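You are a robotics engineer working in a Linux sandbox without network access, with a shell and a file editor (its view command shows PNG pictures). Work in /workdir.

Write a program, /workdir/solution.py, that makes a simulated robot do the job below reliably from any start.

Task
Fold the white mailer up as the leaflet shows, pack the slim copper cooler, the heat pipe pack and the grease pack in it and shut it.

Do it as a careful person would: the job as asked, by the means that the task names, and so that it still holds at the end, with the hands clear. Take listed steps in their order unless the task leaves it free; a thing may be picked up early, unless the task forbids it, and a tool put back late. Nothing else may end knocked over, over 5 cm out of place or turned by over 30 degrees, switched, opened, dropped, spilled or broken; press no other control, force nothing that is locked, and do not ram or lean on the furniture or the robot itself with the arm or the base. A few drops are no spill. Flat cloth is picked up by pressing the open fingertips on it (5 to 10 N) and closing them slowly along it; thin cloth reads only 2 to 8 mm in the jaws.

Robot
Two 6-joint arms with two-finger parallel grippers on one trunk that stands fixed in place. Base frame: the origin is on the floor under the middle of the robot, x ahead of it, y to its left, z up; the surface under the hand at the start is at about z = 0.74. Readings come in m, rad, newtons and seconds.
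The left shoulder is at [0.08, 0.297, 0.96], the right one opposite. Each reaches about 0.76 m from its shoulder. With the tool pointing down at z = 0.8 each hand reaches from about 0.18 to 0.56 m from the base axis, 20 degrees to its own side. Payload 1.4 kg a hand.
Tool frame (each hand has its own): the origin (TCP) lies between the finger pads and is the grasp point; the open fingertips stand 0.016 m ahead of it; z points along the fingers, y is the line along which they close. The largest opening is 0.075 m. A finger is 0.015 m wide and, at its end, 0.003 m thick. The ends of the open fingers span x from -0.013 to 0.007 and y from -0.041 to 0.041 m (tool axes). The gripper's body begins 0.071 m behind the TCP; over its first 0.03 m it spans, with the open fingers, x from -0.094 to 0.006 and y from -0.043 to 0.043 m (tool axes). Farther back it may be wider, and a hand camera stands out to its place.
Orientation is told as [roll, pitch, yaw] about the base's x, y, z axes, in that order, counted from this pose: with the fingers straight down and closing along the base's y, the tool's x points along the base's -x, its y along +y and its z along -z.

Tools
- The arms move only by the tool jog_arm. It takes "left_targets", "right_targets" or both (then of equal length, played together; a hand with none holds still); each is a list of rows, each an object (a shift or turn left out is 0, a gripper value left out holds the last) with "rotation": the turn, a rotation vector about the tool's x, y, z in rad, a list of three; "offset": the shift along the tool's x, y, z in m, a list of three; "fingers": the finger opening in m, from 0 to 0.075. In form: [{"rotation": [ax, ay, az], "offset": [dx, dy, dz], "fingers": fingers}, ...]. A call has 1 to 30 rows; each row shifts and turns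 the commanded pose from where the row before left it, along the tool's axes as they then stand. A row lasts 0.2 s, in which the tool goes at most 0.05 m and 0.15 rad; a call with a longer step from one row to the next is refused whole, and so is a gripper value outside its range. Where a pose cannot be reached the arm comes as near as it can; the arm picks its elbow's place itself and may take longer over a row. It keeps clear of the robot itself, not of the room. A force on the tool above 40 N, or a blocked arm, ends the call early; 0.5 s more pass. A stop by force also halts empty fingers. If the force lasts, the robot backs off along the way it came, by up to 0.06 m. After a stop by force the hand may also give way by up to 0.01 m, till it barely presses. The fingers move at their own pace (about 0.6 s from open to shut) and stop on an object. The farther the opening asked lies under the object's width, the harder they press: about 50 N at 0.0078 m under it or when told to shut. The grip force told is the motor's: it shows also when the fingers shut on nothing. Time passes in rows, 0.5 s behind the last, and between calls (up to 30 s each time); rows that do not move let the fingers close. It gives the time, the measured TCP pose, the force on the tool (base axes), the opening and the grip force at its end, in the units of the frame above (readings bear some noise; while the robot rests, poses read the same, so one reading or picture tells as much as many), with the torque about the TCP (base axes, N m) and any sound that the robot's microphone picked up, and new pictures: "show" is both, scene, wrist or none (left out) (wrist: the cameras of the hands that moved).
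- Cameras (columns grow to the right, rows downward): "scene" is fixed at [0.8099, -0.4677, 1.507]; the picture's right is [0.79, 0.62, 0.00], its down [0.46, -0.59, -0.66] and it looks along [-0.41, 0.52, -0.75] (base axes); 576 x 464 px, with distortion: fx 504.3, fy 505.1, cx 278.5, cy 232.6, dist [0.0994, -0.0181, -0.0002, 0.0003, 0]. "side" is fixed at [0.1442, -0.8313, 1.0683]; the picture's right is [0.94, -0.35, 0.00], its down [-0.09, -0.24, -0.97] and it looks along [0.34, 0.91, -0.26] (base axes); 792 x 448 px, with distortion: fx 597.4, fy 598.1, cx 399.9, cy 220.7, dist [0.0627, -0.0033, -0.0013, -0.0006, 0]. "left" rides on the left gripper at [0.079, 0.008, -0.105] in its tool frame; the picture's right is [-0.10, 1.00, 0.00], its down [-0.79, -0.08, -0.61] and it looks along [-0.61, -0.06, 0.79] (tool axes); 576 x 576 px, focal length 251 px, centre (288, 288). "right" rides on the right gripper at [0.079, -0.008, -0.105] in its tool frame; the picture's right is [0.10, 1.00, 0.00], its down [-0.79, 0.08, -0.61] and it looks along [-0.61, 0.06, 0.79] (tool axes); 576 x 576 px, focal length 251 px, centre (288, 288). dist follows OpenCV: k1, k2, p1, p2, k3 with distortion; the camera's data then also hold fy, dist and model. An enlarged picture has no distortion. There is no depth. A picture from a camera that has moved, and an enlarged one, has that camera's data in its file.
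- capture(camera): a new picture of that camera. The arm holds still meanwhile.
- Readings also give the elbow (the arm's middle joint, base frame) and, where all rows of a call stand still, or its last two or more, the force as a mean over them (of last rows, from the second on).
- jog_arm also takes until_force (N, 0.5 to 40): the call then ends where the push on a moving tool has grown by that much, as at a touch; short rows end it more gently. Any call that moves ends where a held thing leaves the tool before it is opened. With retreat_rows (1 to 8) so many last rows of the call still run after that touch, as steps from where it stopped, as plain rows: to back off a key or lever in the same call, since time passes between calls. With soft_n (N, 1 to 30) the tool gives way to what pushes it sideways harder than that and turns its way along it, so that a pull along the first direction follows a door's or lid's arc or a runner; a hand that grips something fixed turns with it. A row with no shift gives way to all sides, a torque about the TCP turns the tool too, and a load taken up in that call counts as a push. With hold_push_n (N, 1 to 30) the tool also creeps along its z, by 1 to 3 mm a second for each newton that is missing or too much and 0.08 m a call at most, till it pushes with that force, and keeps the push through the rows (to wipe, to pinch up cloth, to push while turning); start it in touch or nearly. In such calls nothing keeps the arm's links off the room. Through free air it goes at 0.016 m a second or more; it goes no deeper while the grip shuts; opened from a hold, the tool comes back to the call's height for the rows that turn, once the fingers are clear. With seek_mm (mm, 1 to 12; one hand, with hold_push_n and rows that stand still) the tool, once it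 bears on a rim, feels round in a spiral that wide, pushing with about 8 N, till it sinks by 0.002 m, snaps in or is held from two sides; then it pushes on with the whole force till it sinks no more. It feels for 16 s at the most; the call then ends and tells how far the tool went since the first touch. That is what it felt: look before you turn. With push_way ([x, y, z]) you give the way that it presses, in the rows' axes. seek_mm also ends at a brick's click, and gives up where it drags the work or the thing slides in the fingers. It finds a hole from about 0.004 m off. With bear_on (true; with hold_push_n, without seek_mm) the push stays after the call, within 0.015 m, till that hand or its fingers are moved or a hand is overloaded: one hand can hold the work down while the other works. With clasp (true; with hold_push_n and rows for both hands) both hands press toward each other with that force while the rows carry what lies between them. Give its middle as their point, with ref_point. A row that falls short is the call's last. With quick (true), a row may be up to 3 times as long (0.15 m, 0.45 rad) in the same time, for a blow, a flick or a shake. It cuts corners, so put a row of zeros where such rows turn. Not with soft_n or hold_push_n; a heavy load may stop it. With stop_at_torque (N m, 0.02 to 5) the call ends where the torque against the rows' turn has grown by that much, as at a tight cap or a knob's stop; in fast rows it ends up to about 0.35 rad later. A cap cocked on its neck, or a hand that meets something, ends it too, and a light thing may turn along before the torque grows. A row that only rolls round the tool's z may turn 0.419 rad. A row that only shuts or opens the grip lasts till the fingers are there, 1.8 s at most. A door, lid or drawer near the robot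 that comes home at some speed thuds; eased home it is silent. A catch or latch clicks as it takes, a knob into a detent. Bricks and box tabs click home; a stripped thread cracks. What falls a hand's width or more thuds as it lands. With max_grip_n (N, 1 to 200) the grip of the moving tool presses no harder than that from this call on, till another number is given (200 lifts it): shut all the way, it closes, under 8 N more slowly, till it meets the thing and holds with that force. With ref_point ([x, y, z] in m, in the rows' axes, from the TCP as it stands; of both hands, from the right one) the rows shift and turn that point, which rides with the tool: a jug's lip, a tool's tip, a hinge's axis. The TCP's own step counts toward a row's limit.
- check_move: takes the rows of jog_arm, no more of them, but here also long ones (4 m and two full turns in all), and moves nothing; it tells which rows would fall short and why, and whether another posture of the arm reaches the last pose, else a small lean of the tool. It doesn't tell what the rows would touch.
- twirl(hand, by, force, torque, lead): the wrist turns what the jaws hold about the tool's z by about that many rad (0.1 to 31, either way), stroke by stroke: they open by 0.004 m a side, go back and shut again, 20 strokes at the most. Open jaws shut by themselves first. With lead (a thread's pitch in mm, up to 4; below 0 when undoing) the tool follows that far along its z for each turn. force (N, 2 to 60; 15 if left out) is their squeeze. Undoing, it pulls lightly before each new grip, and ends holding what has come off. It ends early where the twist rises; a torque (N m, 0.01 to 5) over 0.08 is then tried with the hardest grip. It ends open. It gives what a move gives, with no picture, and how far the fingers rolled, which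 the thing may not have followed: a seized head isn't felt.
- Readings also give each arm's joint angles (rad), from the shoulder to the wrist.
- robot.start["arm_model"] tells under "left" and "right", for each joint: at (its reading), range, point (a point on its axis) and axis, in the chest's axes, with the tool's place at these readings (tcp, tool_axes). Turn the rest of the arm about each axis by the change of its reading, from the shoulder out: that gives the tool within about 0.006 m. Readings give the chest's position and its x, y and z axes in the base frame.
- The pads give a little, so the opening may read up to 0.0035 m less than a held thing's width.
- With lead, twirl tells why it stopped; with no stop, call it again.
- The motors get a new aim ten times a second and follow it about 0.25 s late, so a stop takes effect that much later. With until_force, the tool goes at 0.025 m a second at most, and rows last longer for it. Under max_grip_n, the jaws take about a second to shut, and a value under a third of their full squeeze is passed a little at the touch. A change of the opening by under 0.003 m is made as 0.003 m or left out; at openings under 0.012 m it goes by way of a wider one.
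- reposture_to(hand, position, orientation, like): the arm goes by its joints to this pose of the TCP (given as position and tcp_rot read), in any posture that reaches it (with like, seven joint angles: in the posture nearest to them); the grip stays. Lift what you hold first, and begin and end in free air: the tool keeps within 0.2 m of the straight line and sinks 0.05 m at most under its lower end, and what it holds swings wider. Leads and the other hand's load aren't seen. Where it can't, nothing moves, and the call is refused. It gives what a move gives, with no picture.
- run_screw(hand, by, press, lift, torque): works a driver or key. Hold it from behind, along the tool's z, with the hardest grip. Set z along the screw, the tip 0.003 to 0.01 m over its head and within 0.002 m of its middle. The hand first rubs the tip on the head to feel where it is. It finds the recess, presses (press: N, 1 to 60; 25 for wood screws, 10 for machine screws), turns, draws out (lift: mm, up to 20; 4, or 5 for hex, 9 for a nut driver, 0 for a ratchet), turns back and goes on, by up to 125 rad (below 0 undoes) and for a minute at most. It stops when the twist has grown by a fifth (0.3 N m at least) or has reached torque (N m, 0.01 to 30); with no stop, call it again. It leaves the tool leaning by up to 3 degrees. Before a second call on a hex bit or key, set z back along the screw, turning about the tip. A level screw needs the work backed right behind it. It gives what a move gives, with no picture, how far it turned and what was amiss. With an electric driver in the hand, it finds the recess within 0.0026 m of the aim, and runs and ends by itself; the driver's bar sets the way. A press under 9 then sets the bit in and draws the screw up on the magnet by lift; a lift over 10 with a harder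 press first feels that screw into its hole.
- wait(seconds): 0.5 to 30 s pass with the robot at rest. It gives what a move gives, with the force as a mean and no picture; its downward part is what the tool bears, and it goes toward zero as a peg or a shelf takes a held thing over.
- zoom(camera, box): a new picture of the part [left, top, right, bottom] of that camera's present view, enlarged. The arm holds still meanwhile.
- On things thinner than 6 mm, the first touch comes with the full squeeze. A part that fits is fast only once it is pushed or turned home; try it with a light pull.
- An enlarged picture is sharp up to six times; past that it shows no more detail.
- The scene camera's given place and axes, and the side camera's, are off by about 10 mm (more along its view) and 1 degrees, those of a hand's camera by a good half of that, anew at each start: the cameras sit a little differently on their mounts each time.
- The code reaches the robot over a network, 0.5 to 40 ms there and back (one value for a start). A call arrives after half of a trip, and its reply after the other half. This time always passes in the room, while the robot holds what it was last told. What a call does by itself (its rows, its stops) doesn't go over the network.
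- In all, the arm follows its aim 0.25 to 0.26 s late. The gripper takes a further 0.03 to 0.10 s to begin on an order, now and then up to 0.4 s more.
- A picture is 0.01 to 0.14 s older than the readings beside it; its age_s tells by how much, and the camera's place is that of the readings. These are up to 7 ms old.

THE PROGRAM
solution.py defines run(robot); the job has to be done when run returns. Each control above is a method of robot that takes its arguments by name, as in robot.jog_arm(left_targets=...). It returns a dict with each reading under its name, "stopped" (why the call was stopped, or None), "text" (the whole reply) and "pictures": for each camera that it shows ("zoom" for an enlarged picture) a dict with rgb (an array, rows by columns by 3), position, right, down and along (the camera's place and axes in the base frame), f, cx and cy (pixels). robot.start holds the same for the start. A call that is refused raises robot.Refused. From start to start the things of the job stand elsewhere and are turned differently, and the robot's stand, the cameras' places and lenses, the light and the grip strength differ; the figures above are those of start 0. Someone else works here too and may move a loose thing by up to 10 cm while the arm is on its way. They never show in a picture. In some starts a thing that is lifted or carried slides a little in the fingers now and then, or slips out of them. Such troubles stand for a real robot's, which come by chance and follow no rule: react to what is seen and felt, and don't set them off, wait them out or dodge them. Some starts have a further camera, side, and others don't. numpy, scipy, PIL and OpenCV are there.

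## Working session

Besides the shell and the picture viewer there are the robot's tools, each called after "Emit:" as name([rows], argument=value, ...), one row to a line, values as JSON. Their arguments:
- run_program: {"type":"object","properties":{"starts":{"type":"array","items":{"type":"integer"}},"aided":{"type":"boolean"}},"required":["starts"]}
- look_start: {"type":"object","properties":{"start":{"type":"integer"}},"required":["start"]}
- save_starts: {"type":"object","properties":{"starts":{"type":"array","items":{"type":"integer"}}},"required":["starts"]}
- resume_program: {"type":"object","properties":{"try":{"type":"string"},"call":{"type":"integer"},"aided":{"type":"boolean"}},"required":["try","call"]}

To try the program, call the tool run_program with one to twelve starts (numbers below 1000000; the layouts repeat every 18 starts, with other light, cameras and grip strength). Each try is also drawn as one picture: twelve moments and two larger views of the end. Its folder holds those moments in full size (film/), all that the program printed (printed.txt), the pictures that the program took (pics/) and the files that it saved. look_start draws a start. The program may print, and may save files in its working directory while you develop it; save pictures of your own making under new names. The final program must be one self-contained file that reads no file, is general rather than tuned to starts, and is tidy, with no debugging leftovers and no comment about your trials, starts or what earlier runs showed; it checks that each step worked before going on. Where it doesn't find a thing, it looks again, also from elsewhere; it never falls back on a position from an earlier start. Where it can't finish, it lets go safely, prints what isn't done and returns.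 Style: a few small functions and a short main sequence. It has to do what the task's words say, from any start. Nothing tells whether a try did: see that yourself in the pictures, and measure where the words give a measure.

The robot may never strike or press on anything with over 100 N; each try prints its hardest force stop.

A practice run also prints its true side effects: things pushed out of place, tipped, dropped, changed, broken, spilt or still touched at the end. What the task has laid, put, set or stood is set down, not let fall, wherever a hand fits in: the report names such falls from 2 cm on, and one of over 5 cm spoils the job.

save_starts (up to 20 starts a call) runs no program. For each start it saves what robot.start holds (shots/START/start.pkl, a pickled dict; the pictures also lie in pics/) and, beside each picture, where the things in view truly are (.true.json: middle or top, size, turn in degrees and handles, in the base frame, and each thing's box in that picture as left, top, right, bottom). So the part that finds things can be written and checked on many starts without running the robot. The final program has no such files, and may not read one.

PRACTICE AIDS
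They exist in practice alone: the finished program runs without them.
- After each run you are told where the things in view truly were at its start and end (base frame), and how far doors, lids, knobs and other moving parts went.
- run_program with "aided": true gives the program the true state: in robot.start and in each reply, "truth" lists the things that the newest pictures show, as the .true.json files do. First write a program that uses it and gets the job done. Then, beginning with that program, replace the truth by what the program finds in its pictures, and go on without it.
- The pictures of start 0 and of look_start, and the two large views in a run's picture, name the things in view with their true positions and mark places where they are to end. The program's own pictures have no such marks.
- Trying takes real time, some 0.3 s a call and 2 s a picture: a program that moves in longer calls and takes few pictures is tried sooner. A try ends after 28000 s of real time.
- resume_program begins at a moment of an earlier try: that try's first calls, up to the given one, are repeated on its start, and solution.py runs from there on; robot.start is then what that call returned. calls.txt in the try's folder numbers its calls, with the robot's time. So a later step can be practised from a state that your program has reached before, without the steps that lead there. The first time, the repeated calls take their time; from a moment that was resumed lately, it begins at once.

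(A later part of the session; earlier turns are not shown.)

```bash
cd /workdir/dev; sed -n 560,1080p final.py
```

```text
        if not len(points):
            return lambda: np.zeros(0)
        steps, each = np.arange(-reach - 3, reach + 3.1, .5), np.arange(len(points))
        lines = pixels[:, None] + steps[:, None] * normals[:, None]
        pale, card = sample(self.pale, lines), sample(self.card, lines)
        drop = pale[:, 4:-8] - pale[:, 8:-4]
        score = drop * (card[:, :-12] > 0) * (card[:, 12:] < 0)
        best = np.clip(score.argmax(1), 1, drop.shape[1] - 2)
        before, peak, after = [drop[each, best + i] for i in (-1, 0, 1)]
        fine = np.clip(.5 * (before - after) / np.minimum(before - 2 * peak + after, -1e-6), -1, 1)
        seen = pixels + (steps[best + 6] + fine / 2)[:, None] * normals
        points, panels, seen, normals = [part[score[each, best] > 12] for part in (points, panels, seen, normals)]
        return lambda: ((self.pixels(mailer.folded(points, panels)) - seen) * normals).sum(1)


def fingertip_misses(views):
    """Finds the open fingertips, which stay put from picture to picture; gives the function for their misses."""
    view, found = views[0], []
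    still = np.percentile([each.rgb.mean(2) for each in views], 90, axis=0).astype('f4')
    for left, top in view.pixels(OPEN_TIPS, view.arm.mount).astype(int) - 40:
        patch = cv2.resize(still[top:top + 90, left:left + 80], None, fx=8, fy=8, interpolation=cv2.INTER_CUBIC)
        dark = patch < (np.median(patch[:320]) + np.percentile(patch, 2)) / 2
        _, blobs, stats, _ = cv2.connectedComponentsWithStats(dark.astype('u1'))
        rows, columns = np.nonzero(blobs == 1 + stats[1:, cv2.CC_STAT_AREA].argmax())
        found.append([left - .5 + (columns[rows < rows.min() + 12].mean() + .5) / 8, top - .5 + rows.min() / 8])
    return lambda: (view.pixels(OPEN_TIPS, view.arm.camera()) - found).ravel()


def descend(terms, unknowns):
    """One robust Gauss-Newton step, changing the unknown arrays in place.

    terms: (function for the misses, their scale, their outlier limit, arrays they depend on);
    unknowns: (array, its expected values, their spread).
    """
    knobs = [(array, i, mean[i], spread[i]) for array, mean, spread in unknowns for i in np.flatnonzero(spread)]
    curvature = np.eye(len(knobs))
    gradient = np.array([(array[i] - mean) / spread for array, i, mean, spread in knobs])
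    for misses, scale, limit, arrays in terms:
        now = misses()
        slopes = np.zeros((len(now), len(knobs)))
        for column, (array, i, _, spread) in enumerate(knobs):
            if any(array is other for other in arrays):
                array[i] += spread * 1e-4
                slopes[:, column] = (misses() - now) * 1e4
                array[i] -= spread * 1e-4
        weighted = slopes.T / (scale * (1 + (now / limit) ** 2)) ** 2
        curvature += weighted @ slopes
        gradient += weighted @ now
    for (array, i, _, spread), step in zip(knobs, np.linalg.solve(curvature, gradient)):
        array[i] -= step * spread


def fit(mailer, views, reaches, folds=False, tips=()):
    """Fits the mailer's place to the views, if asked its folds too, and the errors of the arms in (arm, tip misses).

    Gives, for each view, the number of outline points that were found right where the model has them.
    """
    unknowns = [(mailer.place, mailer.place.copy(), [30, 30, .2]),
                (mailer.folds, mailer.folds.copy(), mailer.doubts * folds)]
    unknowns += [(arm.error, 0 * ERROR_SPREAD, ERROR_SPREAD) for arm, _ in tips]
    unknowns += [(view.slip, 0 * SLIP_SPREAD, SLIP_SPREAD) for view in views]
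    for reach in reaches:
        terms = [(view.outline(mailer, reach), max(1, reach / 3), max(1.5, reach / 2),
                  [mailer.place, mailer.folds, view.arm.error, view.slip]) for view in views]
        for _ in range(2):
            descend(terms + [(misses, .2, 30, [arm.error]) for arm, misses in tips], unknowns)
    return np.array([(abs(term[0]()) < 1.5).sum() for term in terms])


def evidence(view, table, pixels, floor):
    """How card-like the pixels are; off the bare mat, where other pale things stand, only green counts."""
    card = sample(view.card * view.clear, pixels)
    return np.where(table.is_bare(floor), card, np.minimum(card, 0)) if table else card


def search(mailer, views, table, turns):
    """The place on the whole table where the mailer's present shape, turned by one of the angles, fits best."""
    around, pairs, results = grid(mailer.place[:2], (312, 312), CELL), [], []
    for view in views:
        eye = view.pose()[0]
        inside = mailer.hit(eye, around - eye).astype('f4')
        ring = cv2.dilate(inside, np.ones((15, 15))) - inside
        pairs.append((evidence(view, table, view.pixels(GRID), GRID), inside / inside.sum() - ring / ring.sum()))
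    for angle in turns:
        spin = cv2.getRotationMatrix2D((len(around) // 2,) * 2, angle, 1)
        score = sum(cv2.filter2D(seen, -1, cv2.warpAffine(shape, spin, shape.shape), borderType=cv2.BORDER_CONSTANT)
                    for seen, shape in pairs)
        x, y, _ = GRID[np.unravel_index(score.argmax(), score.shape)]
        results.append((score.max(), x, y, wrapped(mailer.place[2] + np.radians(angle))))
    return max(results)[1:]


def locate(mailer, views, table, turns):
    """Fits the mailer's place from several guesses and keeps the one that the views bear out best."""
    guesses = [mailer.place + [x, y, 0] for x, y in ((0, 0), (0, -14), (0, 14))]
    results = []
    for guess in guesses + [search(mailer, views, table, turns)]:
        mailer.place[:] = guess
        results.append((fit(mailer, views, (20, 10, 5)).sum(), *mailer.place))
    mailer.place[:] = max(results)[1:]


def scan(mailer, views, table, ranges):
    """Changes the named folds to those in their ranges whose silhouette fits clearly better; tells whether it did."""
    pixels, rays = grid((287, 200), (285, 198), 5)[..., :2], []
    for view in views:
        eye, ways = view.rays(pixels)
        floor = eye + ways * eye[2] / np.maximum(-ways[..., 2:], 1e-3)
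        rays.append((eye, ways, evidence(view, table, pixels, floor)))

    def score(folds):
        for name, fold in zip(ranges, folds):
            mailer[name] = fold
        return sum(card[mailer.hit(eye, ways)].sum() for eye, ways, card in rays)

    expected = tuple(mailer[name] for name in ranges)
    best = max([expected, *product(*ranges.values())], key=lambda folds: score(folds) + 25 * (folds is expected))
    score(best)
    return best is not expected


def from_above(views, feature, points, depth=0):
    """A feature of the pictures, laid on level points and averaged over the views; near and steep ones count most."""
    total = weights = 0
    for view in views:
        image, pixels, way = feature(view), view.pixels(points), view.pose()[0] - points
        weight = sample(view.clear, pixels) * (300 * way[..., 2] / length(way) ** 2) ** 3
        total += weight * np.minimum(sample(image, pixels), sample(image, view.pixels(points - depth * UP)))
        weights += weight
    return (total / (weights + 1e-7)).astype('f4')


# An item's tint rises from 0 to 1 with its red and blue, as reckoned against those of the mat.
Item = namedtuple('Item', 'name size label tint')
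ITEMS = [Item('slim copper cooler', (80, 50), None, lambda red, blue: (red - blue - .35) / .35),
         Item('heat pipe pack', (120, 36), (96, 29), lambda red, blue: (blue - .22) / .2),
         Item('grease pack', (100, 28), (76, 22), lambda red, blue: (-red - blue - .15) / .2)]
ITEM_HEIGHT = 16


def oblong(size, angle, cell):
    points = abs(grid((0, 0), (70, 70), cell) @ turn(np.radians(angle) * UP))[..., :2]
    return np.clip((np.divide(size, 2) - points) / cell + .5, 0, 1).prod(2).astype('f4')


def tinted(item, view):
    return np.clip(item.tint(view.hue[..., 0], view.hue[..., 1]), 0, 1)


def item_maps(item, views, points):
    """How much each point looks like the item's inside and like its border, and the sizes that these two end at."""
    tint = partial(tinted, item)
    if item.label:
        label = from_above(views, lambda view: np.maximum(view.card, 0) * (1 - tint(view)), points)
        return label, from_above(views, tint, points), (item.label, item.size)
    fins = from_above(views, lambda view: np.maximum(tint(view), view.card / 2), points - 2 * UP, ITEM_HEIGHT - 3)
    return fins, 1 - fins, (item.size, np.add(item.size, 16))


def find_item(item, views, centre=(0, 470), half=(600, 250), top=ITEM_HEIGHT):
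    """The score and the place of the oblong whose inside and border best have the item's colours."""
    angles = np.arange(0, 180, 10)
    for cell in (3.5, 1):
        points, results = grid(centre, np.add(half, 70), cell, top), []
        inside, border, sizes = item_maps(item, views, points)
        for angle in angles:
            core, whole = [oblong(size, angle, cell) for size in sizes]
            score = (cv2.matchTemplate(inside, core / core.sum(), cv2.TM_CCORR)
                     * cv2.matchTemplate(border, (whole - core) / (whole - core).sum(), cv2.TM_CCORR))
            row, column = np.add(np.unravel_index(score.argmax(), score.shape), len(core) // 2)
            results.append((score.max(), angle, *points[row, column, :2]))
        score, angle, *centre = max(results)
        half, angles = (7, 7), angle + np.arange(-9, 10, 1.5)
    return score, np.array([*centre, np.radians(angle)])


def item_outline(item, place):
    return posed(np.array(list(product(np.linspace(-.5, .5, 13), (-.5, 0, .5), [0]))) * [*item.size, 0], place)


class Table:
    """The table's near edge, and the room between its other edges and the things that stand on it."""

    def __init__(self, views, mailer, items):
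        card, eye = from_above(views, lambda view: view.card, GRID), 1e5 * UP
        loose = cv2.dilate(mailer.hit(eye, GRID - eye).astype('u1'), np.ones((5, 5)))
        for item, place in items.items():
            cv2.polylines(loose, [cells(item_outline(item, place))[:, ::-1].astype(np.int32)], True, 1, 16)
        strip = (loose == 0) & (abs(GRID[..., 0]) < 330)
        self.edge = GRID[0, np.argmax(((card < -.6) & strip).sum(0) > .65 * strip.sum(0)), 1] - CELL
        blocked = ((card > 0) & (loose == 0) & (GRID[..., 1] > self.edge + 70)).astype('u1')
        blocked = cv2.morphologyEx(blocked, cv2.MORPH_OPEN, np.ones((9, 9)))
        self.free = cv2.distanceTransform(1 - blocked, cv2.DIST_L2, 5) * CELL

    def room(self, points):
        return self.free[tuple(np.moveaxis(cells(points), -1, 0))]

    def is_bare(self, points):
        near = (abs(points[..., :2] - [0, 400]) < [520, 400]).all(-1)
        return near & (self.room(points) > 8) & (points[..., 1] > self.edge + 8)

    def working_place(self):
        """A place within easy reach: the base on the table, the flap off the leaflet, no edge on the table's edge."""
        def cost(y):
            room = self.room(EDGE_POINT + y * Y).min()
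            return abs(y - 364) + 9 * np.maximum([self.edge + 76 - y, 8 - room, 14 - abs(y - 126 - self.edge)], 0).sum()

        return np.array([0., min(range(342, 402, 2), key=cost), 0])


# ----------------------------------------------------------------------------------------------------- looking about

# Looks of the right hand, mirrored for the left: the fingertip's x, y and z, then lean, tilt and roll.
WIDE_LOOKS = [(130, 290, 240, 0, 2, 0), (150, 400, 245, 0, 25, 0), (380, 420, 230, 10, 25, 0),
              (380, 290, 240, 10, 5, 0)]
NEAR_LOOKS = [(240, 350, 100, 0, 0, 0), (220, 400, 130, -15, 15, 0), (100, 450, 110, 5, 40, 0),
              (150, 400, 90, 40, 10, 0), (120, 300, 100, 50, -10, 0), (150, 290, 110, 15, 12, 80),
              (130, 390, 150, 25, 25, 90), (120, 400, 180, 25, 10, -40)]
BLANK_LOOKS = [(125, 320, 200, 0, 5, 0), (200, 350, 150, 25, 10, 85)]
BOX_LOOKS = [(110, 420, 275, 18, 15, 85), (230, 350, 170, 30, 10, 85), (135, 320, 230, 0, 15, 0)]
ALL_ROUND = range(0, 360, 6)
# Balls that enclose the gripper and its camera (tool axes), and the near top corner of the robot's cross beam (y, z).
HULL = np.array([[85, 0, -108], [-75, 35, -80], [-75, -35, -80], [-44, 0, -150], [-44, 0, -220], [-15, 30, -30],
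                 [-15, -30, -30]])
HULL_RADII = np.array([30, 25, 25, 35, 45, 22, 22])
BEAM = np.array([172, 110])


def look_pose(hand, x, y, z, lean, tilt, roll):
    return Pose(np.array([hand * x, y, z]), astride(hand * X, -Y, lean, tilt) @ turn(-hand * np.radians(roll) * UP), 75)


class Job(Hands):
    """The hands, with what is known of the table, the mailer and the items."""

    def __init__(self, robot):
        super().__init__(robot)
        self.mailer, self.items = Mailer(), {}
        self.table = self.work_place = self.load = None

    def in_table_frame(self):
        self.frame = np.zeros(3)

    def in_mailer_frame(self):
        self.frame = self.mailer.place

    def look(self, hands):
        self.wait(.5)
        arms = [self.arms[hand] for hand in hands]
        return [View(arm, self.robot.capture(camera=arm.name)['pictures'][arm.name]) for arm in arms]

    def rise(self, hands=HANDS):
        low = {hand: [raised(self.here(hand), 105)] for hand in hands if self.here(hand).point[2] < 90}
        if low:
            self.move(low, 30)

    def tour(self, looks, hands=HANDS):
        frame, views = self.frame, []
        self.in_table_frame()
        self.rise(hands)
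        for look in looks:
            self.swing({hand: [look_pose(hand, *look)] for hand in hands})
            views += self.look(hands)
        self.frame = frame
        return views

    def withdraw(self):
        """Lets go of the mailer and takes both hands out of it, up and to the sides."""
        self.in_table_frame()
        poses = {hand: gripping(self.here(hand), min(75, arm.width + 20) * (arm.width > 1))
                 for hand, arm in self.arms.items()}
        self.move({hand: [pose] * 3 for hand, pose in poses.items()}, max_grip_n=200)
        for hand, pose in poses.items():
            if pose.point[2] < 200:
                self.move({hand: [drawn_back(shifted(pose, 8 * UP), 70)]}, 15)
            self.swing({hand: [look_pose(hand, *WIDE_LOOKS[3])]})
        self.in_mailer_frame()

    def can_take(self, hand, *poses):
        """Whether the arm reaches the poses, clear of the beam, the mailer and what else stands on the table."""
        card = self.mailer.folded(EDGE_POINT, EDGE_PANEL)
        for tcp, axes in map(self.target, poses):
            hull = HULL @ axes.T + tcp
            room = np.min([length(np.maximum(hull[:, 1:] - BEAM, 0)), self.table.room(hull) + hull[:, 2] / 3,
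                           length(hull[:, None] - card).min(1)], 0)
            if (room <= HULL_RADII).any() or self.arms[hand].posture(tcp, axes)[1] >= .5:
                return False
        return True


def survey(job):
    """Finds the flat blank, the items and the table, and from the blank's outline how the arms truly stand."""
    for _ in range(3):
        views = job.tour(WIDE_LOOKS + NEAR_LOOKS)
        wide = views[:2 * len(WIDE_LOOKS)]
        tips = [(arm, fingertip_misses([view for view in views if view.arm is arm])) for arm in job.arms.values()]
        job.mailer.place[:] = search(job.mailer, wide, None, ALL_ROUND)
        fit(job.mailer, wide, (40, 30, 20, 10), tips=tips)
        if np.median(fit(job.mailer, views, (30, 20, 12, 7, 4, 3), tips=tips)) > 70:
            job.items = {item: find_item(item, wide)[1] for item in ITEMS}
            job.table = Table(wide, job.mailer, job.items)
            return
    raise Trouble('the mailer was not found')


def inspect(job, *doubtful, hands=HANDS):
    """Looks where the mailer is and how it is folded; folds that may be far from the expected come with a range."""
    mailer = job.mailer
    for looks in (BOX_LOOKS if mailer['outer', -1] > 60 else BLANK_LOOKS, WIDE_LOOKS):
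        views = job.tour(looks, hands)
        turns = range(-48, 49, 6) if mailer['back'] > 30 else ALL_ROUND
        locate(mailer, views, job.table, turns)
        if sum(scan(mailer, views, job.table, ranges) for ranges in doubtful):
            locate(mailer, views, job.table, turns)
        if fit(mailer, views, (14, 9, 6, 4, 3), folds=True).mean() > 50 and job.table.is_bare(mailer.place):
            return views
    raise Trouble('the mailer was lost from sight')


# ------------------------------------------------------------------------------------------------- sliding the blank

BLANK_MIDDLE = 45 * Y
PRESS_POINTS = np.array([[side * x, y, 2.] for side in HANDS for x, y in (
    (205, 0), (130, 0), (115, -88), (115, 88), (50, -92), (50, 0), (55, 130), (105, 182), (50, 200), (35, 265))])


def about(middle, angle):
    """The blank's place when its middle is at this point."""
    return np.r_[(middle - posed(BLANK_MIDDLE, [0, 0, angle]))[:2], angle]


def between(start, end, share):
    middle = posed(BLANK_MIDDLE, start) * (1 - share) + posed(BLANK_MIDDLE, end) * share
    return about(middle, start[2] + share * wrapped(end[2] - start[2]))


def travel(start, end):
    return length(posed(EDGE_POINT, start) - posed(EDGE_POINT, end)).max()


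def sweep(places):
    return np.vstack([posed(EDGE_POINT, between(start, end, share)) for start, end in pairwise(places)
                      for share in np.linspace(0, 1, 2 + int(travel(start, end) / 12))[1:]])


def route(table, start, goal):
    """The places that the blank passes: it is turned at a spot where that keeps it off the leaflet."""
    if abs(wrapped(start[2])) < .15:
        return [start, goal]
    for back in range(0, 70, 5):
        spot = posed(BLANK_MIDDLE, goal) - back * Y
        turning = [about(spot, start[2]), about(spot, 0)]
        if table.room(sweep(turning)).min() > 30 or spot[1] < table.edge + 90:
            break
    direct = [start, turning[1]]
    return (direct if table.room(sweep(direct)).min() > 30 else [start] + turning) + [goal]


def pressing(job, hand, point):
    """Shut fingertips on the point, leaning the more the farther it is from the shoulder."""
    inward = (job.arms[hand].pivots[0] - point) * [1, 1, 0]
    lean, inward = np.interp(length(inward), [380, 580], [5, 38]), unit(inward)
    return Pose(point, tool_axes(UP * cos(lean) + inward * sin(lean), turn(hand * 1.05 * UP) @ inward))


def stroke(job, tracks, press):
    """Presses each hand on the first point of its track and draws what lies under it along the track."""
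    paths = {hand: [pressing(job, hand, point) for point in track] for hand, track in tracks.items()}
    job.swing({hand: [raised(path[0], 70)] for hand, path in paths.items()})
    job.move({hand: [shifted(path[0], 7 * UP)] for hand, path in paths.items()}, settle=1)
    with suppress(Trouble):
        job.move({hand: [path[0], pushing(path[0], -press * UP)] for hand, path in paths.items()}, 8)
        job.move({hand: [pushing(b, press * (unit(b.point - a.point + 1e-6) / 2 - UP)) for a, b in pairwise(path)]
                  for hand, path in paths.items()}, 8)
    ends = {hand: raised(job.here(hand), path[-1].point[2]) for hand, path in paths.items()}
    job.move({hand: [pushing(end, -press * UP), end, raised(end, 60)] for hand, end in ends.items()}, 15)


def press_tracks(job, places):
    """The tracks of the widest pair of flat points on the blank that the hands can follow through these places."""
    def suits(hand, track):
        points = track[0], track[-1], track[0] + 70 * UP, track[-1] + 60 * UP
        return (track[:, 1].min() > max(job.table.edge + 20, 250) and (hand * track[:, 0]).min() > -70
                and job.can_take(hand, *[pressing(job, hand, point) for point in points]))

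    def merit(pair):
        return length(pair[0][0] - pair[1][0]) - .3 * sum(abs(track[:, 1].mean() - 380) for track in pair)

    flat = PRESS_POINTS[job.mailer.folded(PRESS_POINTS, panel_at(PRESS_POINTS))[:, 2] < 6]
    tracks = np.stack([posed(flat, place) for place in places], 1)
    pairs = [(right, left) for right, left in product(*[[t for t in tracks if suits(hand, t)] for hand in HANDS])
             if (right - left)[:, 0].min() > 120 and length(right[0] - left[0]) > 225]
    return dict(zip(HANDS, max(pairs, key=merit))) if pairs else None


def stroke_toward(job, aim, lost):
    """Draws the blank toward the aim, allowing for so much lost motion; returns the motion that was lost this time."""
    start = job.mailer.place.copy()
    for reach in (150, 90, 50):
        share = min(reach, travel(start, aim) + lost) / travel(start, aim)
        tracks = press_tracks(job, [between(start, aim, part) for part in np.linspace(0, share, 6)])
        if tracks:
            stroke(job, tracks, 8)
            job.mailer.place[:] = between(start, aim, min(share, 1))
            locate(job.mailer, job.tour(WIDE_LOOKS[:1]), job.table, ALL_ROUND)
            return np.clip(share * travel(start, aim) - travel(start, job.mailer.place), 3, 18)
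    raise Trouble('the mailer is out of reach')


def is_in_place(job, slack):
    off = job.mailer.place - job.work_place
    return (abs(np.r_[off[:2], np.degrees(wrapped(off[2]))]) < slack).all()


def slide_into_place(job):
    """Slides the blank, stroke by stroke, to the working place."""
    job.in_table_frame()
    slack, lost = np.array([12, 4, 2.]), 6
    for _ in range(24):
        if is_in_place(job, slack):
            return
        slack += np.array([2, 1, .5]) * (travel(job.mailer.place, job.work_place) < 25)
        clear_way(job)
        *by_way_of, goal = route(job.table, job.mailer.place, job.work_place)[1:]
        aim = next((place for place in by_way_of if travel(job.mailer.place, place) > 25), goal)
        lost = stroke_toward(job, aim, lost)
    raise Trouble('the mailer would not slide into place')


def arrange(job):
    survey(job)
    job.work_place = job.table.working_place()
    slide_into_place(job)
    survey(job)
    job.in_mailer_frame()


# --------------------------------------------------------------------------------------------------------- the items

def holding(place, lean, grip=0, floor=0):
    """The jaws across an item that lies at the place, with the wrist leaning along it."""
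    way = turn(place[2] * UP) @ X
    return Pose(np.r_[place[:2], floor + 3 + lean / 12], tool_axes(UP * cos(lean) + way * sin(lean), way), grip)


def resting(hand):
    return Pose(np.array([hand * 270, 340, 150.]), astride(hand * X, -Y, 10))


def holds(job, hand, item):
    return abs(job.arms[hand].width - item.size[1] + 1) < 4


def seek(job, item):
    job.items[item] = find_item(item, job.tour(WIDE_LOOKS))[1]


def choose_grasp(job, item):
    """The hand, its lean and its pose for taking the item, if there are any."""
    place = job.items[item]
    for lean, hand, flip in product((20, 12, 27), sorted(HANDS, key=lambda hand: -hand * place[0]), (0, np.pi)):
        pose = holding(place + flip * UP, lean, min(75, item.size[1] + 24))
        if hand * place[0] > -60 and job.can_take(hand, pose, shifted(pose, 8 * Y), raised(pose, 110)):
            return hand, lean, pose


def draw_nearer(job, item):
    """Slides an item that no hand can take toward a spot where one can."""
    top = np.r_[job.items[item][:2], ITEM_HEIGHT - 1]
    hand = 1 if top[0] > 0 else -1
    way = np.array([hand * 340, 430, top[2]]) - top
    job.swing({-hand: [resting(-hand)]})
    stroke(job, {hand: [top + unit(way) * min(90, length(way)) * share for share in (0, .1, .5, 1)]}, 5)


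def lies_still(job, hand, item, pose):
    """Brings the hand right over the item and tells whether that is still there."""
    expected, at = job.items[item], job.here(hand).point
    if length((at - pose.point)[:2]) > 25 or at[2] > 60:
        job.rise()
        job.swing({hand: [raised(pose, 110)], -hand: [resting(-hand)]})
    job.move({hand: [raised(pose, 30)]}, settle=1)
    score, job.items[item] = find_item(item, job.look([hand]), expected[:2], (110, 110))
    if score < .25:
        seek(job, item)
    along, across, twist = (job.items[item] - expected) @ turn(expected[2] * UP)
    return score >= .25 and abs(along) < 15 and abs(across) < 5 and abs(wrapped(2 * twist)) < .2


def lift(job, hand, item, pose):
    """Grips the item and lifts it; tells whether it came along."""
    pose = pose._replace(point=np.r_[job.items[item][:2], pose.point[2]])
    job.move({hand: [pose]}, 10, settle=1)
    job.move({hand: [gripping(pose, 0)] * 6}, max_grip_n=12)
    if holds(job, hand, item):
        job.move({hand: [gripping(raised(pose, 80), 0)]})
    if holds(job, hand, item):
        return True
    job.move({hand: [gripping(job.here(hand), 75)] * 3 + [gripping(raised(pose, 80), 75)]}, max_grip_n=200)
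    seek(job, item)
    return False


def pick(job, item):
    """Takes the item up from the table; gives the hand and its lean."""
    job.in_table_frame()
    for _ in range(10):
        grasp = choose_grasp(job, item)
        if not grasp:
            draw_nearer(job, item)
            seek(job, item)
            continue
        hand, lean, pose = grasp
        if lies_still(job, hand, item, pose) and lift(job, hand, item, pose):
            job.load = hand, item, gripping(pose, 0)
            return hand, lean
    raise Trouble(f'the {item.name} could not be picked up')


def set_down(job, hand, item, pose, height):
    """Lowers the item from the height onto the pose and lets go; tells whether it was still held."""
```

```bash
cd /workdir/dev; sed -n 1080,1606p final.py
```

```text
    """Lowers the item from the height onto the pose and lets go; tells whether it was still held."""
    job.track([{hand: [raised(pose, z)]} for z in (height - 10, pose.point[2] + 25, pose.point[2] + 8)], 12)
    held, free, job.load = holds(job, hand, item), gripping(pose, item.size[1] + 10), None
    if held:
        job.move({hand: [shifted(pose, -4 * UP)]}, 12)
    job.move({hand: [free] * 3 * held + [raised(free, height)]}, 25, max_grip_n=200)
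    return held


def spare_place(job, item, hand, lean, swept):
    """A place for the item that the hand reaches, away from the swept points and from everything else."""
    def cost(place):
        outline = item_outline(item, place)
        room = min(gap(outline, taken), job.table.room(outline).min() + 15, outline[:, 1].min() - job.table.edge + 25)
        return length((place - [hand * 400, 430, -np.pi / 2]) * [1, 1, 100]) - 20 * min(room, 55)

    taken = np.vstack([swept] + [item_outline(other, place) for other, place in job.items.items() if other != item])
    places = product(hand * np.arange(360, 530, 40), range(280, 590, 50), np.radians([-120, -90, -60]))
    for place in sorted(map(np.array, places), key=cost):
        if job.can_take(hand, holding(place, lean), raised(holding(place, lean), 110)):
            return place
    raise Trouble(f'there is no room to set the {item.name} aside')


def clear_way(job):
    """Sets aside the items that the blank would run into, or that lie where the hands will work."""
    swept = sweep(route(job.table, job.mailer.place, job.work_place))[::3]
    start, end = posed(EDGE_POINT, job.mailer.place), posed(EDGE_POINT, job.work_place)
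    for item, _ in product(ITEMS, range(3)):
        outline = item_outline(item, job.items[item])
        if gap(outline, swept) < min(25, gap(outline, start) - 3) or gap(outline, end) < 40:
            hand, lean = pick(job, item)
            job.items[item] = spare_place(job, item, hand, lean, swept)
            pose = holding(job.items[item], lean)
            job.swing({hand: [raised(pose, 70)]})
            if not set_down(job, hand, item, pose, 70):
                seek(job, item)


def is_packed(job, item, floor):
    """Whether enough of the item's colour is seen in the box."""
    inside = posed(grid((0, 0), (76, 46), 2, floor + ITEM_HEIGHT), job.mailer.place)
    return 4 * from_above(inspect(job)[:2], lambda view: tinted(item, view), inside).sum() > 400


def pack(job, item):
    """Lays the item in the box, on those that came before it."""
    floor = CARD + ITEM_HEIGHT * ITEMS.index(item)
    for _ in range(4):
        hand, lean = pick(job, item)
        job.in_mailer_frame()
        inside = holding(np.array([0, item.size[1] / 3 - 20, np.pi * (hand < 0)]), lean, floor=floor)
        beside = inside._replace(point=np.array([hand * 220, -22, 125]))
        over = beside._replace(point=np.array([0, -18, 110]))
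        job.swing({hand: [beside]})
        job.move({hand: [over]}, 30)
        set_down(job, hand, item, inside, 110)
        job.move({hand: [over] * 2 + [beside]}, 30)
        if is_packed(job, item, floor):
            return
        seek(job, item)
    raise Trouble(f'the {item.name} did not get into the box')


# ----------------------------------------------------------------------------------------- the front wall and the ears

PRISED = 6
UPRIGHT = 75
ANY_FOLD = range(0, 111, 10)


def work_at(job, name, enough, action, *doubtful):
    """Repeats the action until the panel is seen to be folded far enough."""
    for _ in range(5):
        try:
            action()
        except Trouble:
            job.withdraw()
        inspect(job, *doubtful or [{name: ANY_FOLD}])
        if job.mailer['back'] < 10 and not is_in_place(job, [30, 14, 8]):
            slide_into_place(job)
            job.in_mailer_frame()
            inspect(job)
        if job.mailer[name] >= enough:
            return
    raise Trouble('the card would not stay folded')


def aside(hand):
    return Pose(np.array([hand * 270, -20, 130.]), astride(hand * X, -Y, 10))


def on_base(hand, x, y, lean, tilt, press=12):
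    return Pose(np.array([hand * x, y, 2.]), astride(hand * X, -Y, lean, tilt), force=-press * UP)


def prise(job, hand, name, hinge, out, camera, width, tilt=0, depth=18, roll=30, dwell=.5):
    """Bends a flat panel up a little, so that a fingertip gets under it.

    One fingertip presses at the crease, the other catches the free edge, and the hand rolls over the first one.
    """
    def over_edge(lean, z, grip=width - 3):
        axes = astride(out, camera, lean, tilt)
        point = hinge + (width + 4) * out + z * UP + (z < 0) * tilt / 5 * camera
        return Pose(point, axes, grip, outer_finger(axes, out, width - 3))

    arm, crease, lean = job.arms[hand], job.heading() @ np.cross(UP, out), 5
    job.swing({hand: [over_edge(lean, 60)], -hand: [aside(-hand)]})
    job.move({hand: [over_edge(lean, 8)]}, settle=2)
    job.move({hand: [over_edge(lean, -depth)]}, 5)
    moment = arm.moment
    if posed(hinge + (width + 2) * out, job.mailer.place)[1] > job.table.edge:
        for lean in np.arange(2.8, -3, -.6):
            job.move({hand: [over_edge(lean, -depth)]}, 6)
            if (arm.moment - moment) @ crease > 7 * (width - 3):
                break
    pinch = over_edge(lean, -depth, width - 28)
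    job.move({hand: [pinch]}, max_grip_n=10)
    pin = shifted(raised(job.here(hand, -np.sign(pinch.finger) * arm.width / 2), 1 - depth), tilt / 5 * camera)
    rolled = [pin._replace(axes=astride(out, camera, -angle, tilt)) for angle in range(0, roll + 1, 2)]
    job.move({hand: rolled}, 6)
    job.wait(dwell)
    held = arm.width > pinch.grip + 3
    loose = raised(rolled[-1], job.here(hand, pin.finger).point[2] + 1 if held else 7)
    job.move({hand: [loose, loose, gripping(loose, width), gripping(shifted(loose, 3 * UP), width)]}, 24)
    job.move({hand: [raised(loose, z)._replace(grip=width, axes=astride(out, camera, lean, tilt))
                     for z, lean in ((40, -20), (105, 0))]}, 30, max_grip_n=200)
    job.mailer[name] = 12 * held


def overfold(job, hand, behind, stops, hold, away, height=60):
    """Pushes a panel so far past its right angle that it springs back to it, while the other hand holds the base.

    behind(angle) is the fingertip's pose behind the panel; from there it goes to the pose `away`, and up.
    """
    start = behind(stops[0])
    job.swing({hand: [raised(start, height)], -hand: [raised(hold, height)]})
    job.move({hand: [shifted(start, 8 * UP)], -hand: [raised(hold, 8)]}, settle=1)
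    job.move({hand: [start], -hand: [raised(hold, 0), hold]}, 8)
    hold = hold._replace(point=job.here(-hand).point)
    extra = job.track([{hand: [behind(angle) for angle in leg], -hand: [hold]} for leg in legs(stops, 12)])[hand]
    job.wait(4)
    back = [behind(angle) for angle in np.linspace(stops[-1] - 10, 95, 5)] + [away]
    job.move({hand: [pushing(pose, .7 * max(0, 1 - i / 4) * (pose.force + extra)) for i, pose in enumerate(back)]}, 14)
    job.move({hand: [raised(away, 110)], -hand: [raised(hold, 2), raised(hold, height)]})


def fold_back_ear(job, side):
    name, hinge, out = ('back ear', side), np.array([side * 90, 76, 0]), side * X

    def behind(angle):
        reach = 68.7 if angle < 5 else 45.7 if angle < 15 else 40.7 * cos(angle)
        point = hinge + reach * out + (3.5 if angle < 15 else 1.5 + 40.7 * sin(angle)) * UP
        force = (UP * cos(angle) - out * sin(angle)) * np.interp(angle, [10, 30], [0, 1.5])
        return Pose(point, astride(out, -Y, 40, 10), force=force)

    def action():
        if job.mailer[name] < PRISED:
            prise(job, side, name, hinge, out, -Y, 52.7, tilt=15)
        else:
            overfold(job, side, behind, [0, 10, 90, 152, 154], on_base(-side, 25, 35, 15, 15), behind(62))
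            job.mailer[name] = 90

    work_at(job, name, UPRIGHT, action)


def loosen_side(job, side):
    name = 'inner', side
    work_at(job, name, PRISED, lambda: prise(job, side, name, side * 168.2 * X, side * X, -Y, 66.3))


def fold_front_wall(job):
    def behind(angle):
        room = np.interp(job.mailer.place[1], [340, 360], [0, 1])
        lean = np.interp(angle, [13, 45], [4 + 11 * room, 22 + 6 * room])
        axes = astride(-Y, X, lean, np.interp(angle, [13, 100], [18, 28]))
        if angle < 5:
            reach, z = 69.5, 4.5
        elif angle < 66:
            reach = 67.5 * cos(angle) - 15 * sin(lean) - np.interp(angle, [13, 35], [4, 7])
            z = max(4.5, 1.5 + 67.5 * sin(angle) - 15 * cos(lean))
        else:
            reach, z = 52 * cos(angle + 3), 1.5 + 52 * sin(angle + 3)
        force = (Y * sin(angle) + UP * cos(angle)) * np.interp(angle, [15, 40], [0, 3.5])
        return Pose(np.array([55, -56.5 - reach, z]), axes, 75, outer_finger(axes, -Y, 75), force)

    def action():
        if job.mailer['front'] < PRISED:
            prise(job, 1, 'front', np.array([70, -56.5, 0]), -Y, X, 67.5, depth=15, roll=34, dwell=4)
        else:
            stops = [0, 15, 24, 36, 50, 68, 90, 110, 128, 140, 150, 154]
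            overfold(job, 1, behind, stops, on_base(-1, 22, 22, 22, 3, 16), behind(62))
            job.mailer['front'], job.mailer['front ear', 1], job.mailer['front ear', -1] = 88, -35, -35

    work_at(job, 'front', UPRIGHT, action)


def fold_front_ear(job, side):
    def behind(angle):
        angles = [-60, -45, -10, 30, 60, 90, 120, 150]
        x = np.interp(angle, angles, [146, 122, 127, 125, 109, 90, 70, 52])
        y = np.interp(angle, angles, [-104, -101, -72, -44, -28, -22, -20, -28])
        lean, tilt = np.interp(angle, [-45, 30], [44, 52]), np.interp(angle, [-45, 0, 150], [-18, -8, 4])
        force = (Y * cos(angle) - side * X * sin(angle)) * np.interp(angle, [-30, 0], [0, 1.2])
        return Pose(np.array([side * x, y, 15]), astride(side * X, -Y, lean, tilt), force=force)

    def action():
        away = shifted(behind(90), side * 28 * X)
        overfold(job, side, behind, [-60, -45, 60, 120, 148, 150], on_base(-side, 35, 0, 12, 3), away, 110)
        job.mailer[name] = 88

    name = 'front ear', side
    work_at(job, name, 60, action, {name: range(-40, 41, 20)})


# ----------------------------------------------------------------------------------------- the back wall and the sides

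def pinch(job, hand, pose):
    """Shuts the jaws on card."""
    job.move({hand: [gripping(pose, 0)] * 3})
    if not 1 < job.arms[hand].width < 5:
        raise Trouble('the jaws missed the card')


def on_back_ear(side, angle, slant, grip=0, press=0):
    """The jaws on a back ear, with the back wall at the angle; slant is the tool's angle to the wall's normal."""
    along, off = np.interp(slant, [-20, 50], [36, 32]), np.interp(slant, [-20, 50], [30, 28])
    y, z = along * cos(angle) - off * sin(angle), along * sin(angle) + off * cos(angle)
    return Pose(np.array([side * 90, 56.5 + y, 1.5 + z]), astride(side * X, -Y, 0, angle - slant), grip, 0, -press * UP)


def let_go(job, hand):
    """Opens the jaws where they are and draws them back."""
    pose = gripping(job.here(hand), 26)
    job.move({hand: [gripping(pose, 0), pose, pose, pose, drawn_back(pose, 85)]}, max_grip_n=200)


def raise_back_wall(job):
    """Lifts the back wall by its ears, hand over hand, and draws the box to a handy place; the left hand holds on."""
    holder, angle = None, max(0, job.mailer['back'])
    job.swing({hand: [raised(drawn_back(on_back_ear(hand, *stand, 26), 45), 130)]
               for hand, stand in ((-1, (0, -9)), (1, (28, 20)))})
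    for hand, end, slant in ((-1, 28, -9), (1, 60, 20), (-1, 86, 44)):
        if angle > end - 5 and end < 86:
            continue
        start = on_back_ear(hand, angle, slant, 26)
        job.move({hand: [drawn_back(start, 45)]}, settle=1)
        job.move({hand: [start]}, 12, settle=1)
        pinch(job, hand, start)
        if holder and end == 86:
            job.mailer.place[:] = 0, max(job.table.edge + 66, 372), 0
            job.track([{1: [on_back_ear(1, angle, 20, 0, 2)], -1: [on_back_ear(-1, angle, 44, 0, 2)]}] * 2, 6, loose=UP)
            holder = on_back_ear(1, angle, 20, 26)
        if holder:
            job.move({-hand: [holder] * 3 + [drawn_back(holder, 50)], hand: [on_back_ear(hand, angle, slant, 0, 4)]})
        job.move({hand: [on_back_ear(hand, now, slant, 0, 4) for now in np.linspace(angle, end, 5)]}, 10)
        holder = on_back_ear(hand, end, slant, 26)
        angle = job.mailer['back'] = end
    job.move({-1: [on_back_ear(-1, 86, 44, 0, 8)]})


def rolling(side, x, z, lean, grip, push_out=0, push_up=0):
    """The inner fingertip's pose while a side wall is rolled over the ears."""
    axes = astride(side * X, -Y, lean, np.interp(z, [5, 60], [12, 24]) if x > 150 else 24)
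    force = np.array([side * push_out, 0, push_up])
    return Pose(np.array([side * x, -8, z]), axes, grip, -outer_finger(axes, side * X, grip), force)


def swinging_up(side, angle):
    """The fingertip under the inner wall, with the outer wall at the angle."""
    reach = np.interp(angle, [0, 20, 60, 100], [135, 131, 126, 121])
    lean, grip = np.interp(angle, [0, 40], [50, 44]), round(np.interp(angle, [55, 95], [0, 70]))
    return rolling(side, 93.3 + reach * cos(angle), 3.5 + reach * sin(angle), lean, grip,
                   -.9 * sin(angle), .9 * cos(angle))


def bending_over(side, angle):
    """The fingertip behind the inner wall, which is bent by the angle over the top of the ears."""
    reach, lean = np.interp(angle, [40, 90], [52, 29]), np.interp(angle, [20, 90, 130], [44, 40, 28])
    x, z = 93.3 - reach * sin(angle) - 1.5 * cos(angle), 69.5 + reach * cos(angle) + 1.5 * sin(angle)
    grip = round(np.interp(angle, [40, 80], [70, 35]) if angle < 80 else max(28, (94.8 - x) / cos(lean)))
    return rolling(side, x, z, lean, grip, -115 / reach * cos(min(angle, 90)), -115 / reach * sin(angle))


def bending_down(side, angle):
    """The fingertip on the inner wall, which hangs by the angle into the box; the other finger is behind the outer."""
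    reach, lean = np.interp(angle, [48, 66], [23, 62]), np.interp(angle, [48, 60, 70], [28, 14, 2])
    x, z = 86.4 - reach * cos(angle) - 1.5 * sin(angle), 68.7 - reach * sin(angle) + 1.5 * cos(angle)
    return rolling(side, x, z, lean, round((94.8 - x) / cos(lean)), 0, -110 / reach * cos(angle))


def on_side(side, z, grip=0, press=0):
    return rolling(side, 89.9, z, 0, grip, 0, -press)._replace(finger=0)


def seat(job, side):
    """Squeezes a rolled side wall together and presses it down, so that its tabs click into the base."""
    job.move({side: [on_side(side, 10)] * 3}, 6)
    job.move({side: [on_side(side, 10)] * 3}, 6, max_grip_n=6)
    with suppress(Trouble):
        job.move({side: [on_side(side, 6, 0, 12)] * 2}, 6)
    free = on_side(side, 10, 26)
    job.move({side: [on_side(side, 10), free, free, drawn_back(free, 85)]}, max_grip_n=200)
    top = Pose(np.array([side * 87, -20, 72]), astride(side * X, -Y, 0, 20))
    job.move({side: [raised(top, 85)] * 3}, settle=1)
    with suppress(Trouble):
        job.move({side: [top, pushing(top, -17 * UP)]}, 6)
    job.move({side: [top, raised(top, 90)]})


def roll(job, side):
    """Swings a side wall up and rolls it over the two ears."""
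    start = rolling(side, 250, 3.5, 50, 0)
    job.swing({side: [raised(start, 70)]})
    job.move({side: [raised(start, 10)]}, settle=1)
    job.move({side: [start, swinging_up(side, 0)]}, 8)
    job.move({side: [swinging_up(side, angle) for angle in np.linspace(0, 98, 16)[1:]]}, 14)
    job.mailer['outer', side], job.mailer['top', side], job.mailer['inner', side] = 90, 90, 60
    job.move({side: [bending_over(side, angle) for angle in np.linspace(8, 130, 13)[1:]]}, 10)
    job.move({side: [bending_down(side, angle) for angle in np.linspace(48, 70, 9)[1:]]}, 10)


def straddle(job, side, z, grip):
    """Brings the open jaws down over a standing side wall."""
    pose = on_side(side, z, grip)
    job.swing({side: [drawn_back(pose, 95 - z)]}, settle=1)
    job.move({side: [pose]}, 12)


def steady_for(job, side):
    """Has the other hand hold the box, and its back wall up, while a side wall is rolled."""
    if side == 1:
        raise_back_wall(job)
    else:
        straddle(job, 1, 25, 28)
        job.move({1: [on_side(1, 25)] * 3 + [on_side(1, 25, 0, 7)]})
    inspect(job, hands=[side])


def fold_side(job, side):
    def action():
        steady_for(job, side)
        job.clicks = 0
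        for attempt in range(3):
            if job.mailer['outer', side] < 60:
                roll(job, side)
            else:
                straddle(job, side, 10, 40)
            seat(job, side)
            if job.clicks >= 2 - attempt // 2:
                job.mailer.lock(*[(name, side) for name in ('outer', 'top', 'inner', 'front ear', 'back ear')])
                break
        let_go(job, -side)

    work_at(job, ('inner', side), 85, action, {'back': range(0, 91, 10)}, {('outer', side): range(0, 91, 15)})


# ----------------------------------------------------------------------------------------------------------- the lid

LID_HINGE = np.array([0, 59, 69.5])
LID_LENGTH = 109.5
LID_AND_FLAP = {'lid': range(-60, 93, 8), 'flap': range(0, 111, 12)}
# The way in which the lid comes down: its fold, the flap's fold, the finger's gap from the flap and its push.
TUCK = [(-20, 72, 3, 1), (5, 88, 0, 2), (24, 100, 0, 2.5), (36, 108, 0, 3.5), (46, 112, 0, 3.5), (58, 112, 0, 3),
        (70, 108, 0, 2)]


def along(fold):
    """The direction of a panel that is folded so far forward from the upright."""
    return UP * cos(fold) - Y * sin(fold)


def on_rim(side, x=80, lean=55, tilt=15):
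    return Pose(np.array([side * x, -12, 72.]), astride(side * X, -Y, lean, tilt), force=-16 * UP)


def hold_rim(job, hand, rim, others=()):
    """Presses the box down by a side wall, while the other hand goes through its poses."""
    over = raised(rim, 90)
    job.swing({hand: [drawn_back(over, 70), over], **({-hand: others} if others else {})}, settle=1)
    job.move({hand: [raised(rim, 72), rim]}, 8)


def leave_rim(job, hand, rim):
    job.move({hand: [raised(rim, 74), drawn_back(raised(rim, 84), 10), drawn_back(raised(rim, 90), 70)]}, 25)


def on_wing(side, fold, grip=0, lid=4):
    out = side * X * cos(fold) + along(lid + 90) * sin(fold)
    point = LID_HINGE + side * 82 * X + 68 * along(lid) + 43 * out
    return Pose(point, tool_axes(along(lid) * cos(29) + out * sin(29), out), grip)


def fold_wing(job, side):
    def action():
        fold, rim = max(0, job.mailer[name]), on_rim(-side)
        start, free = on_wing(side, fold, 36, job.mailer['lid']), on_wing(side, 92, 30)
        hold_rim(job, -side, rim, [drawn_back(start, 110), drawn_back(start, 45)])
        job.move({side: [drawn_back(start, 45)]}, settle=1)
        job.move({side: [start]}, 12)
        pinch(job, side, start)
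        job.move({side: [on_wing(side, now) for now in np.linspace(fold, 158, 16)]}, 14)
        job.wait(4)
        job.move({side: [on_wing(side, now) for now in np.linspace(158, 92, 7)]}, 20)
        job.move({side: [free, free, drawn_back(free, 50)]}, 25)
        job.mailer[name], job.mailer['lid'], job.mailer['flap'] = 90, 2, -6
        job.swing({side: [drawn_back(on_wing(side, 20, 30), 110)]})
        leave_rim(job, -side, rim)

    name = 'wing', side
    work_at(job, name, 70, action)


def on_flap(lid, flap, grip=0):
    """The left hand's jaws on the flap."""
    way = along(lid + flap)
    point = LID_HINGE - 45 * X + LID_LENGTH * along(lid) + 38 * way
    return Pose(point, tool_axes(way * cos(38) - X * sin(38), -X - way), grip)


def fold_flap(job):
    """Creases the flap, which leaves the lid leaning back, out of the way of the packing."""
    def bend(stops, step):
        job.move({-1: [on_flap(*folds) for leg in legs(stops, 12) for folds in leg]}, step)

    def action():
        lid, flap = job.mailer['lid'], job.mailer['flap']
        start, free = on_flap(lid, flap, 44), on_flap(-44, 59, 44)
        hold_rim(job, 1, on_rim(1))
        job.swing({-1: [shifted(start, [-110, -35, 25]), drawn_back(start, 45)]}, settle=1)
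        job.move({-1: [start]}, 12)
        pinch(job, -1, start)
        bend([(lid, flap), (lid, flap + 25), (-80, 105)], 14)
        job.wait(4)
        bend([(-80, 105), (-44, 59)], 20)
        job.move({-1: [free, free, drawn_back(free, 45), shifted(free, [-120, -60, 40])]}, 25)
        job.mailer['lid'], job.mailer['flap'] = -42, 58
        leave_rim(job, 1, on_rim(1))

    work_at(job, 'flap', 45, action, LID_AND_FLAP)


def hooking(lid, flap, gap=0, push=0, slack=0):
    """One fingertip of the right hand on the flap's outside; once the lid is on its way down, the other on the lid."""
    axes, edge = astride(-Y, X, 26, 25), LID_HINGE - 20 * X + LID_LENGTH * along(lid)
    point = edge + 35 * along(lid + flap) - (1.5 + gap) * along(lid + flap + 90)
    outside = along(max(lid, 26) - 90)
    span = (edge + 1.5 * outside - point) @ outside / (along(-64) @ outside)
    grip = min(75, round(np.interp(lid, [-42, 0, 26], [10, span + 12, span]) + slack))
    on_flap_force = push * along(lid + 180 + np.interp(flap, [58, 90], [-32, 0]))
    on_lid_force = (gap == 0) * np.interp(lid, [25, 38, 52], [0, 1.5, 3.5]) * along(lid + 90)
    return Pose(point, axes, grip, outer_finger(axes, -Y, grip), on_flap_force + on_lid_force)


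def on_lid(lid, grip=70, lean=8, press=0, gap=0):
    axes, point = astride(-Y, X, lean, 25), LID_HINGE - 20 * X + 80 * along(lid) - (3 + gap) * along(lid + 90)
    return Pose(point, axes, grip, -outer_finger(axes, -Y, grip), press * along(lid + 90))


def tuck_in(job):
    """Brings the lid down with the flap bent in behind the front wall."""
    lid, flap, rim = job.mailer['lid'], job.mailer['flap'], on_rim(-1, 88.5, 40, 8)
    start = hooking(lid, flap, 24, 0, 20 * (lid > 0))
    hold_rim(job, -1, rim, [shifted(drawn_back(start, 45), [120, -30, 20]), drawn_back(start, 45)])
    job.move({1: [start]}, 12, settle=1)
    stops = [(lid, flap, 10, 0)] + [stop for stop in TUCK if stop[0] > min(lid + 4, 40)]
    poses = [hooking(*stand) for a, b in pairwise(stops) for stand in np.linspace(a, b, 4)[1:]]
    poses += [on_lid(72, poses[-1].grip + 12, 22, 4), on_lid(75, 70, 14, 4), on_lid(82, press=4)]
    job.track([{1: [pose]} for pose in poses], gain=.8, loose=X, most_lag=18)
    leave_rim(job, -1, rim)


def shut(job):
    def action():
        if job.mailer['lid'] < 70:
            tuck_in(job)
        else:
            job.swing({1: [on_lid(90, gap=60)], -1: [aside(-1)]})
        job.move({1: [on_lid(92, press=9)]}, 6)
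        job.wait(8)
        job.move({1: [on_lid(90, gap=height) for height in (0, 30, 150)]}, 15)
        job.mailer['lid'], job.mailer['flap'] = 90, 90

    work_at(job, 'lid', 82, action, LID_AND_FLAP)


# ----------------------------------------------------------------------------------------------------------- the job

STEPS = [('bring the blank within reach', arrange),
         ('fold the right back ear', fold_back_ear, 1),
         ('fold the left back ear', fold_back_ear, -1),
         ('loosen the right side', loosen_side, 1),
         ('loosen the left side', loosen_side, -1),
         ('fold the front wall', fold_front_wall),
         ('fold the right front ear', fold_front_ear, 1),
         ('fold the left front ear', fold_front_ear, -1),
         ('fold the back wall and the right side', fold_side, 1),
         ('fold the left side', fold_side, -1),
         ('fold the right wing', fold_wing, 1),
         ('fold the left wing', fold_wing, -1),
         ('fold the flap', fold_flap),
         *[(f'pack the {item.name}', pack, item) for item in ITEMS],
         ('shut the lid', shut)]


def give_up(job):
    """Puts back an item that is still held, and takes the hands away."""
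    with suppress(Trouble, job.robot.Refused):
        if job.load:
            hand, item, pose = job.load
            job.in_table_frame()
            job.move({hand: [raised(job.here(hand), 125)]})
            job.swing({hand: [raised(pose, 110)]})
            set_down(job, hand, item, pose, 110)
    with suppress(Trouble, job.robot.Refused):
        job.withdraw()


def run(robot):
    job = Job(robot)
    for number, (_, step, *arguments) in enumerate(STEPS):
        try:
            step(job, *arguments)
        except (Trouble, robot.Refused) as trouble:
            print(f'Gave up: {trouble}. Not done: {", ".join(name for name, *_ in STEPS[number:])}.')
            give_up(job)
            return
```

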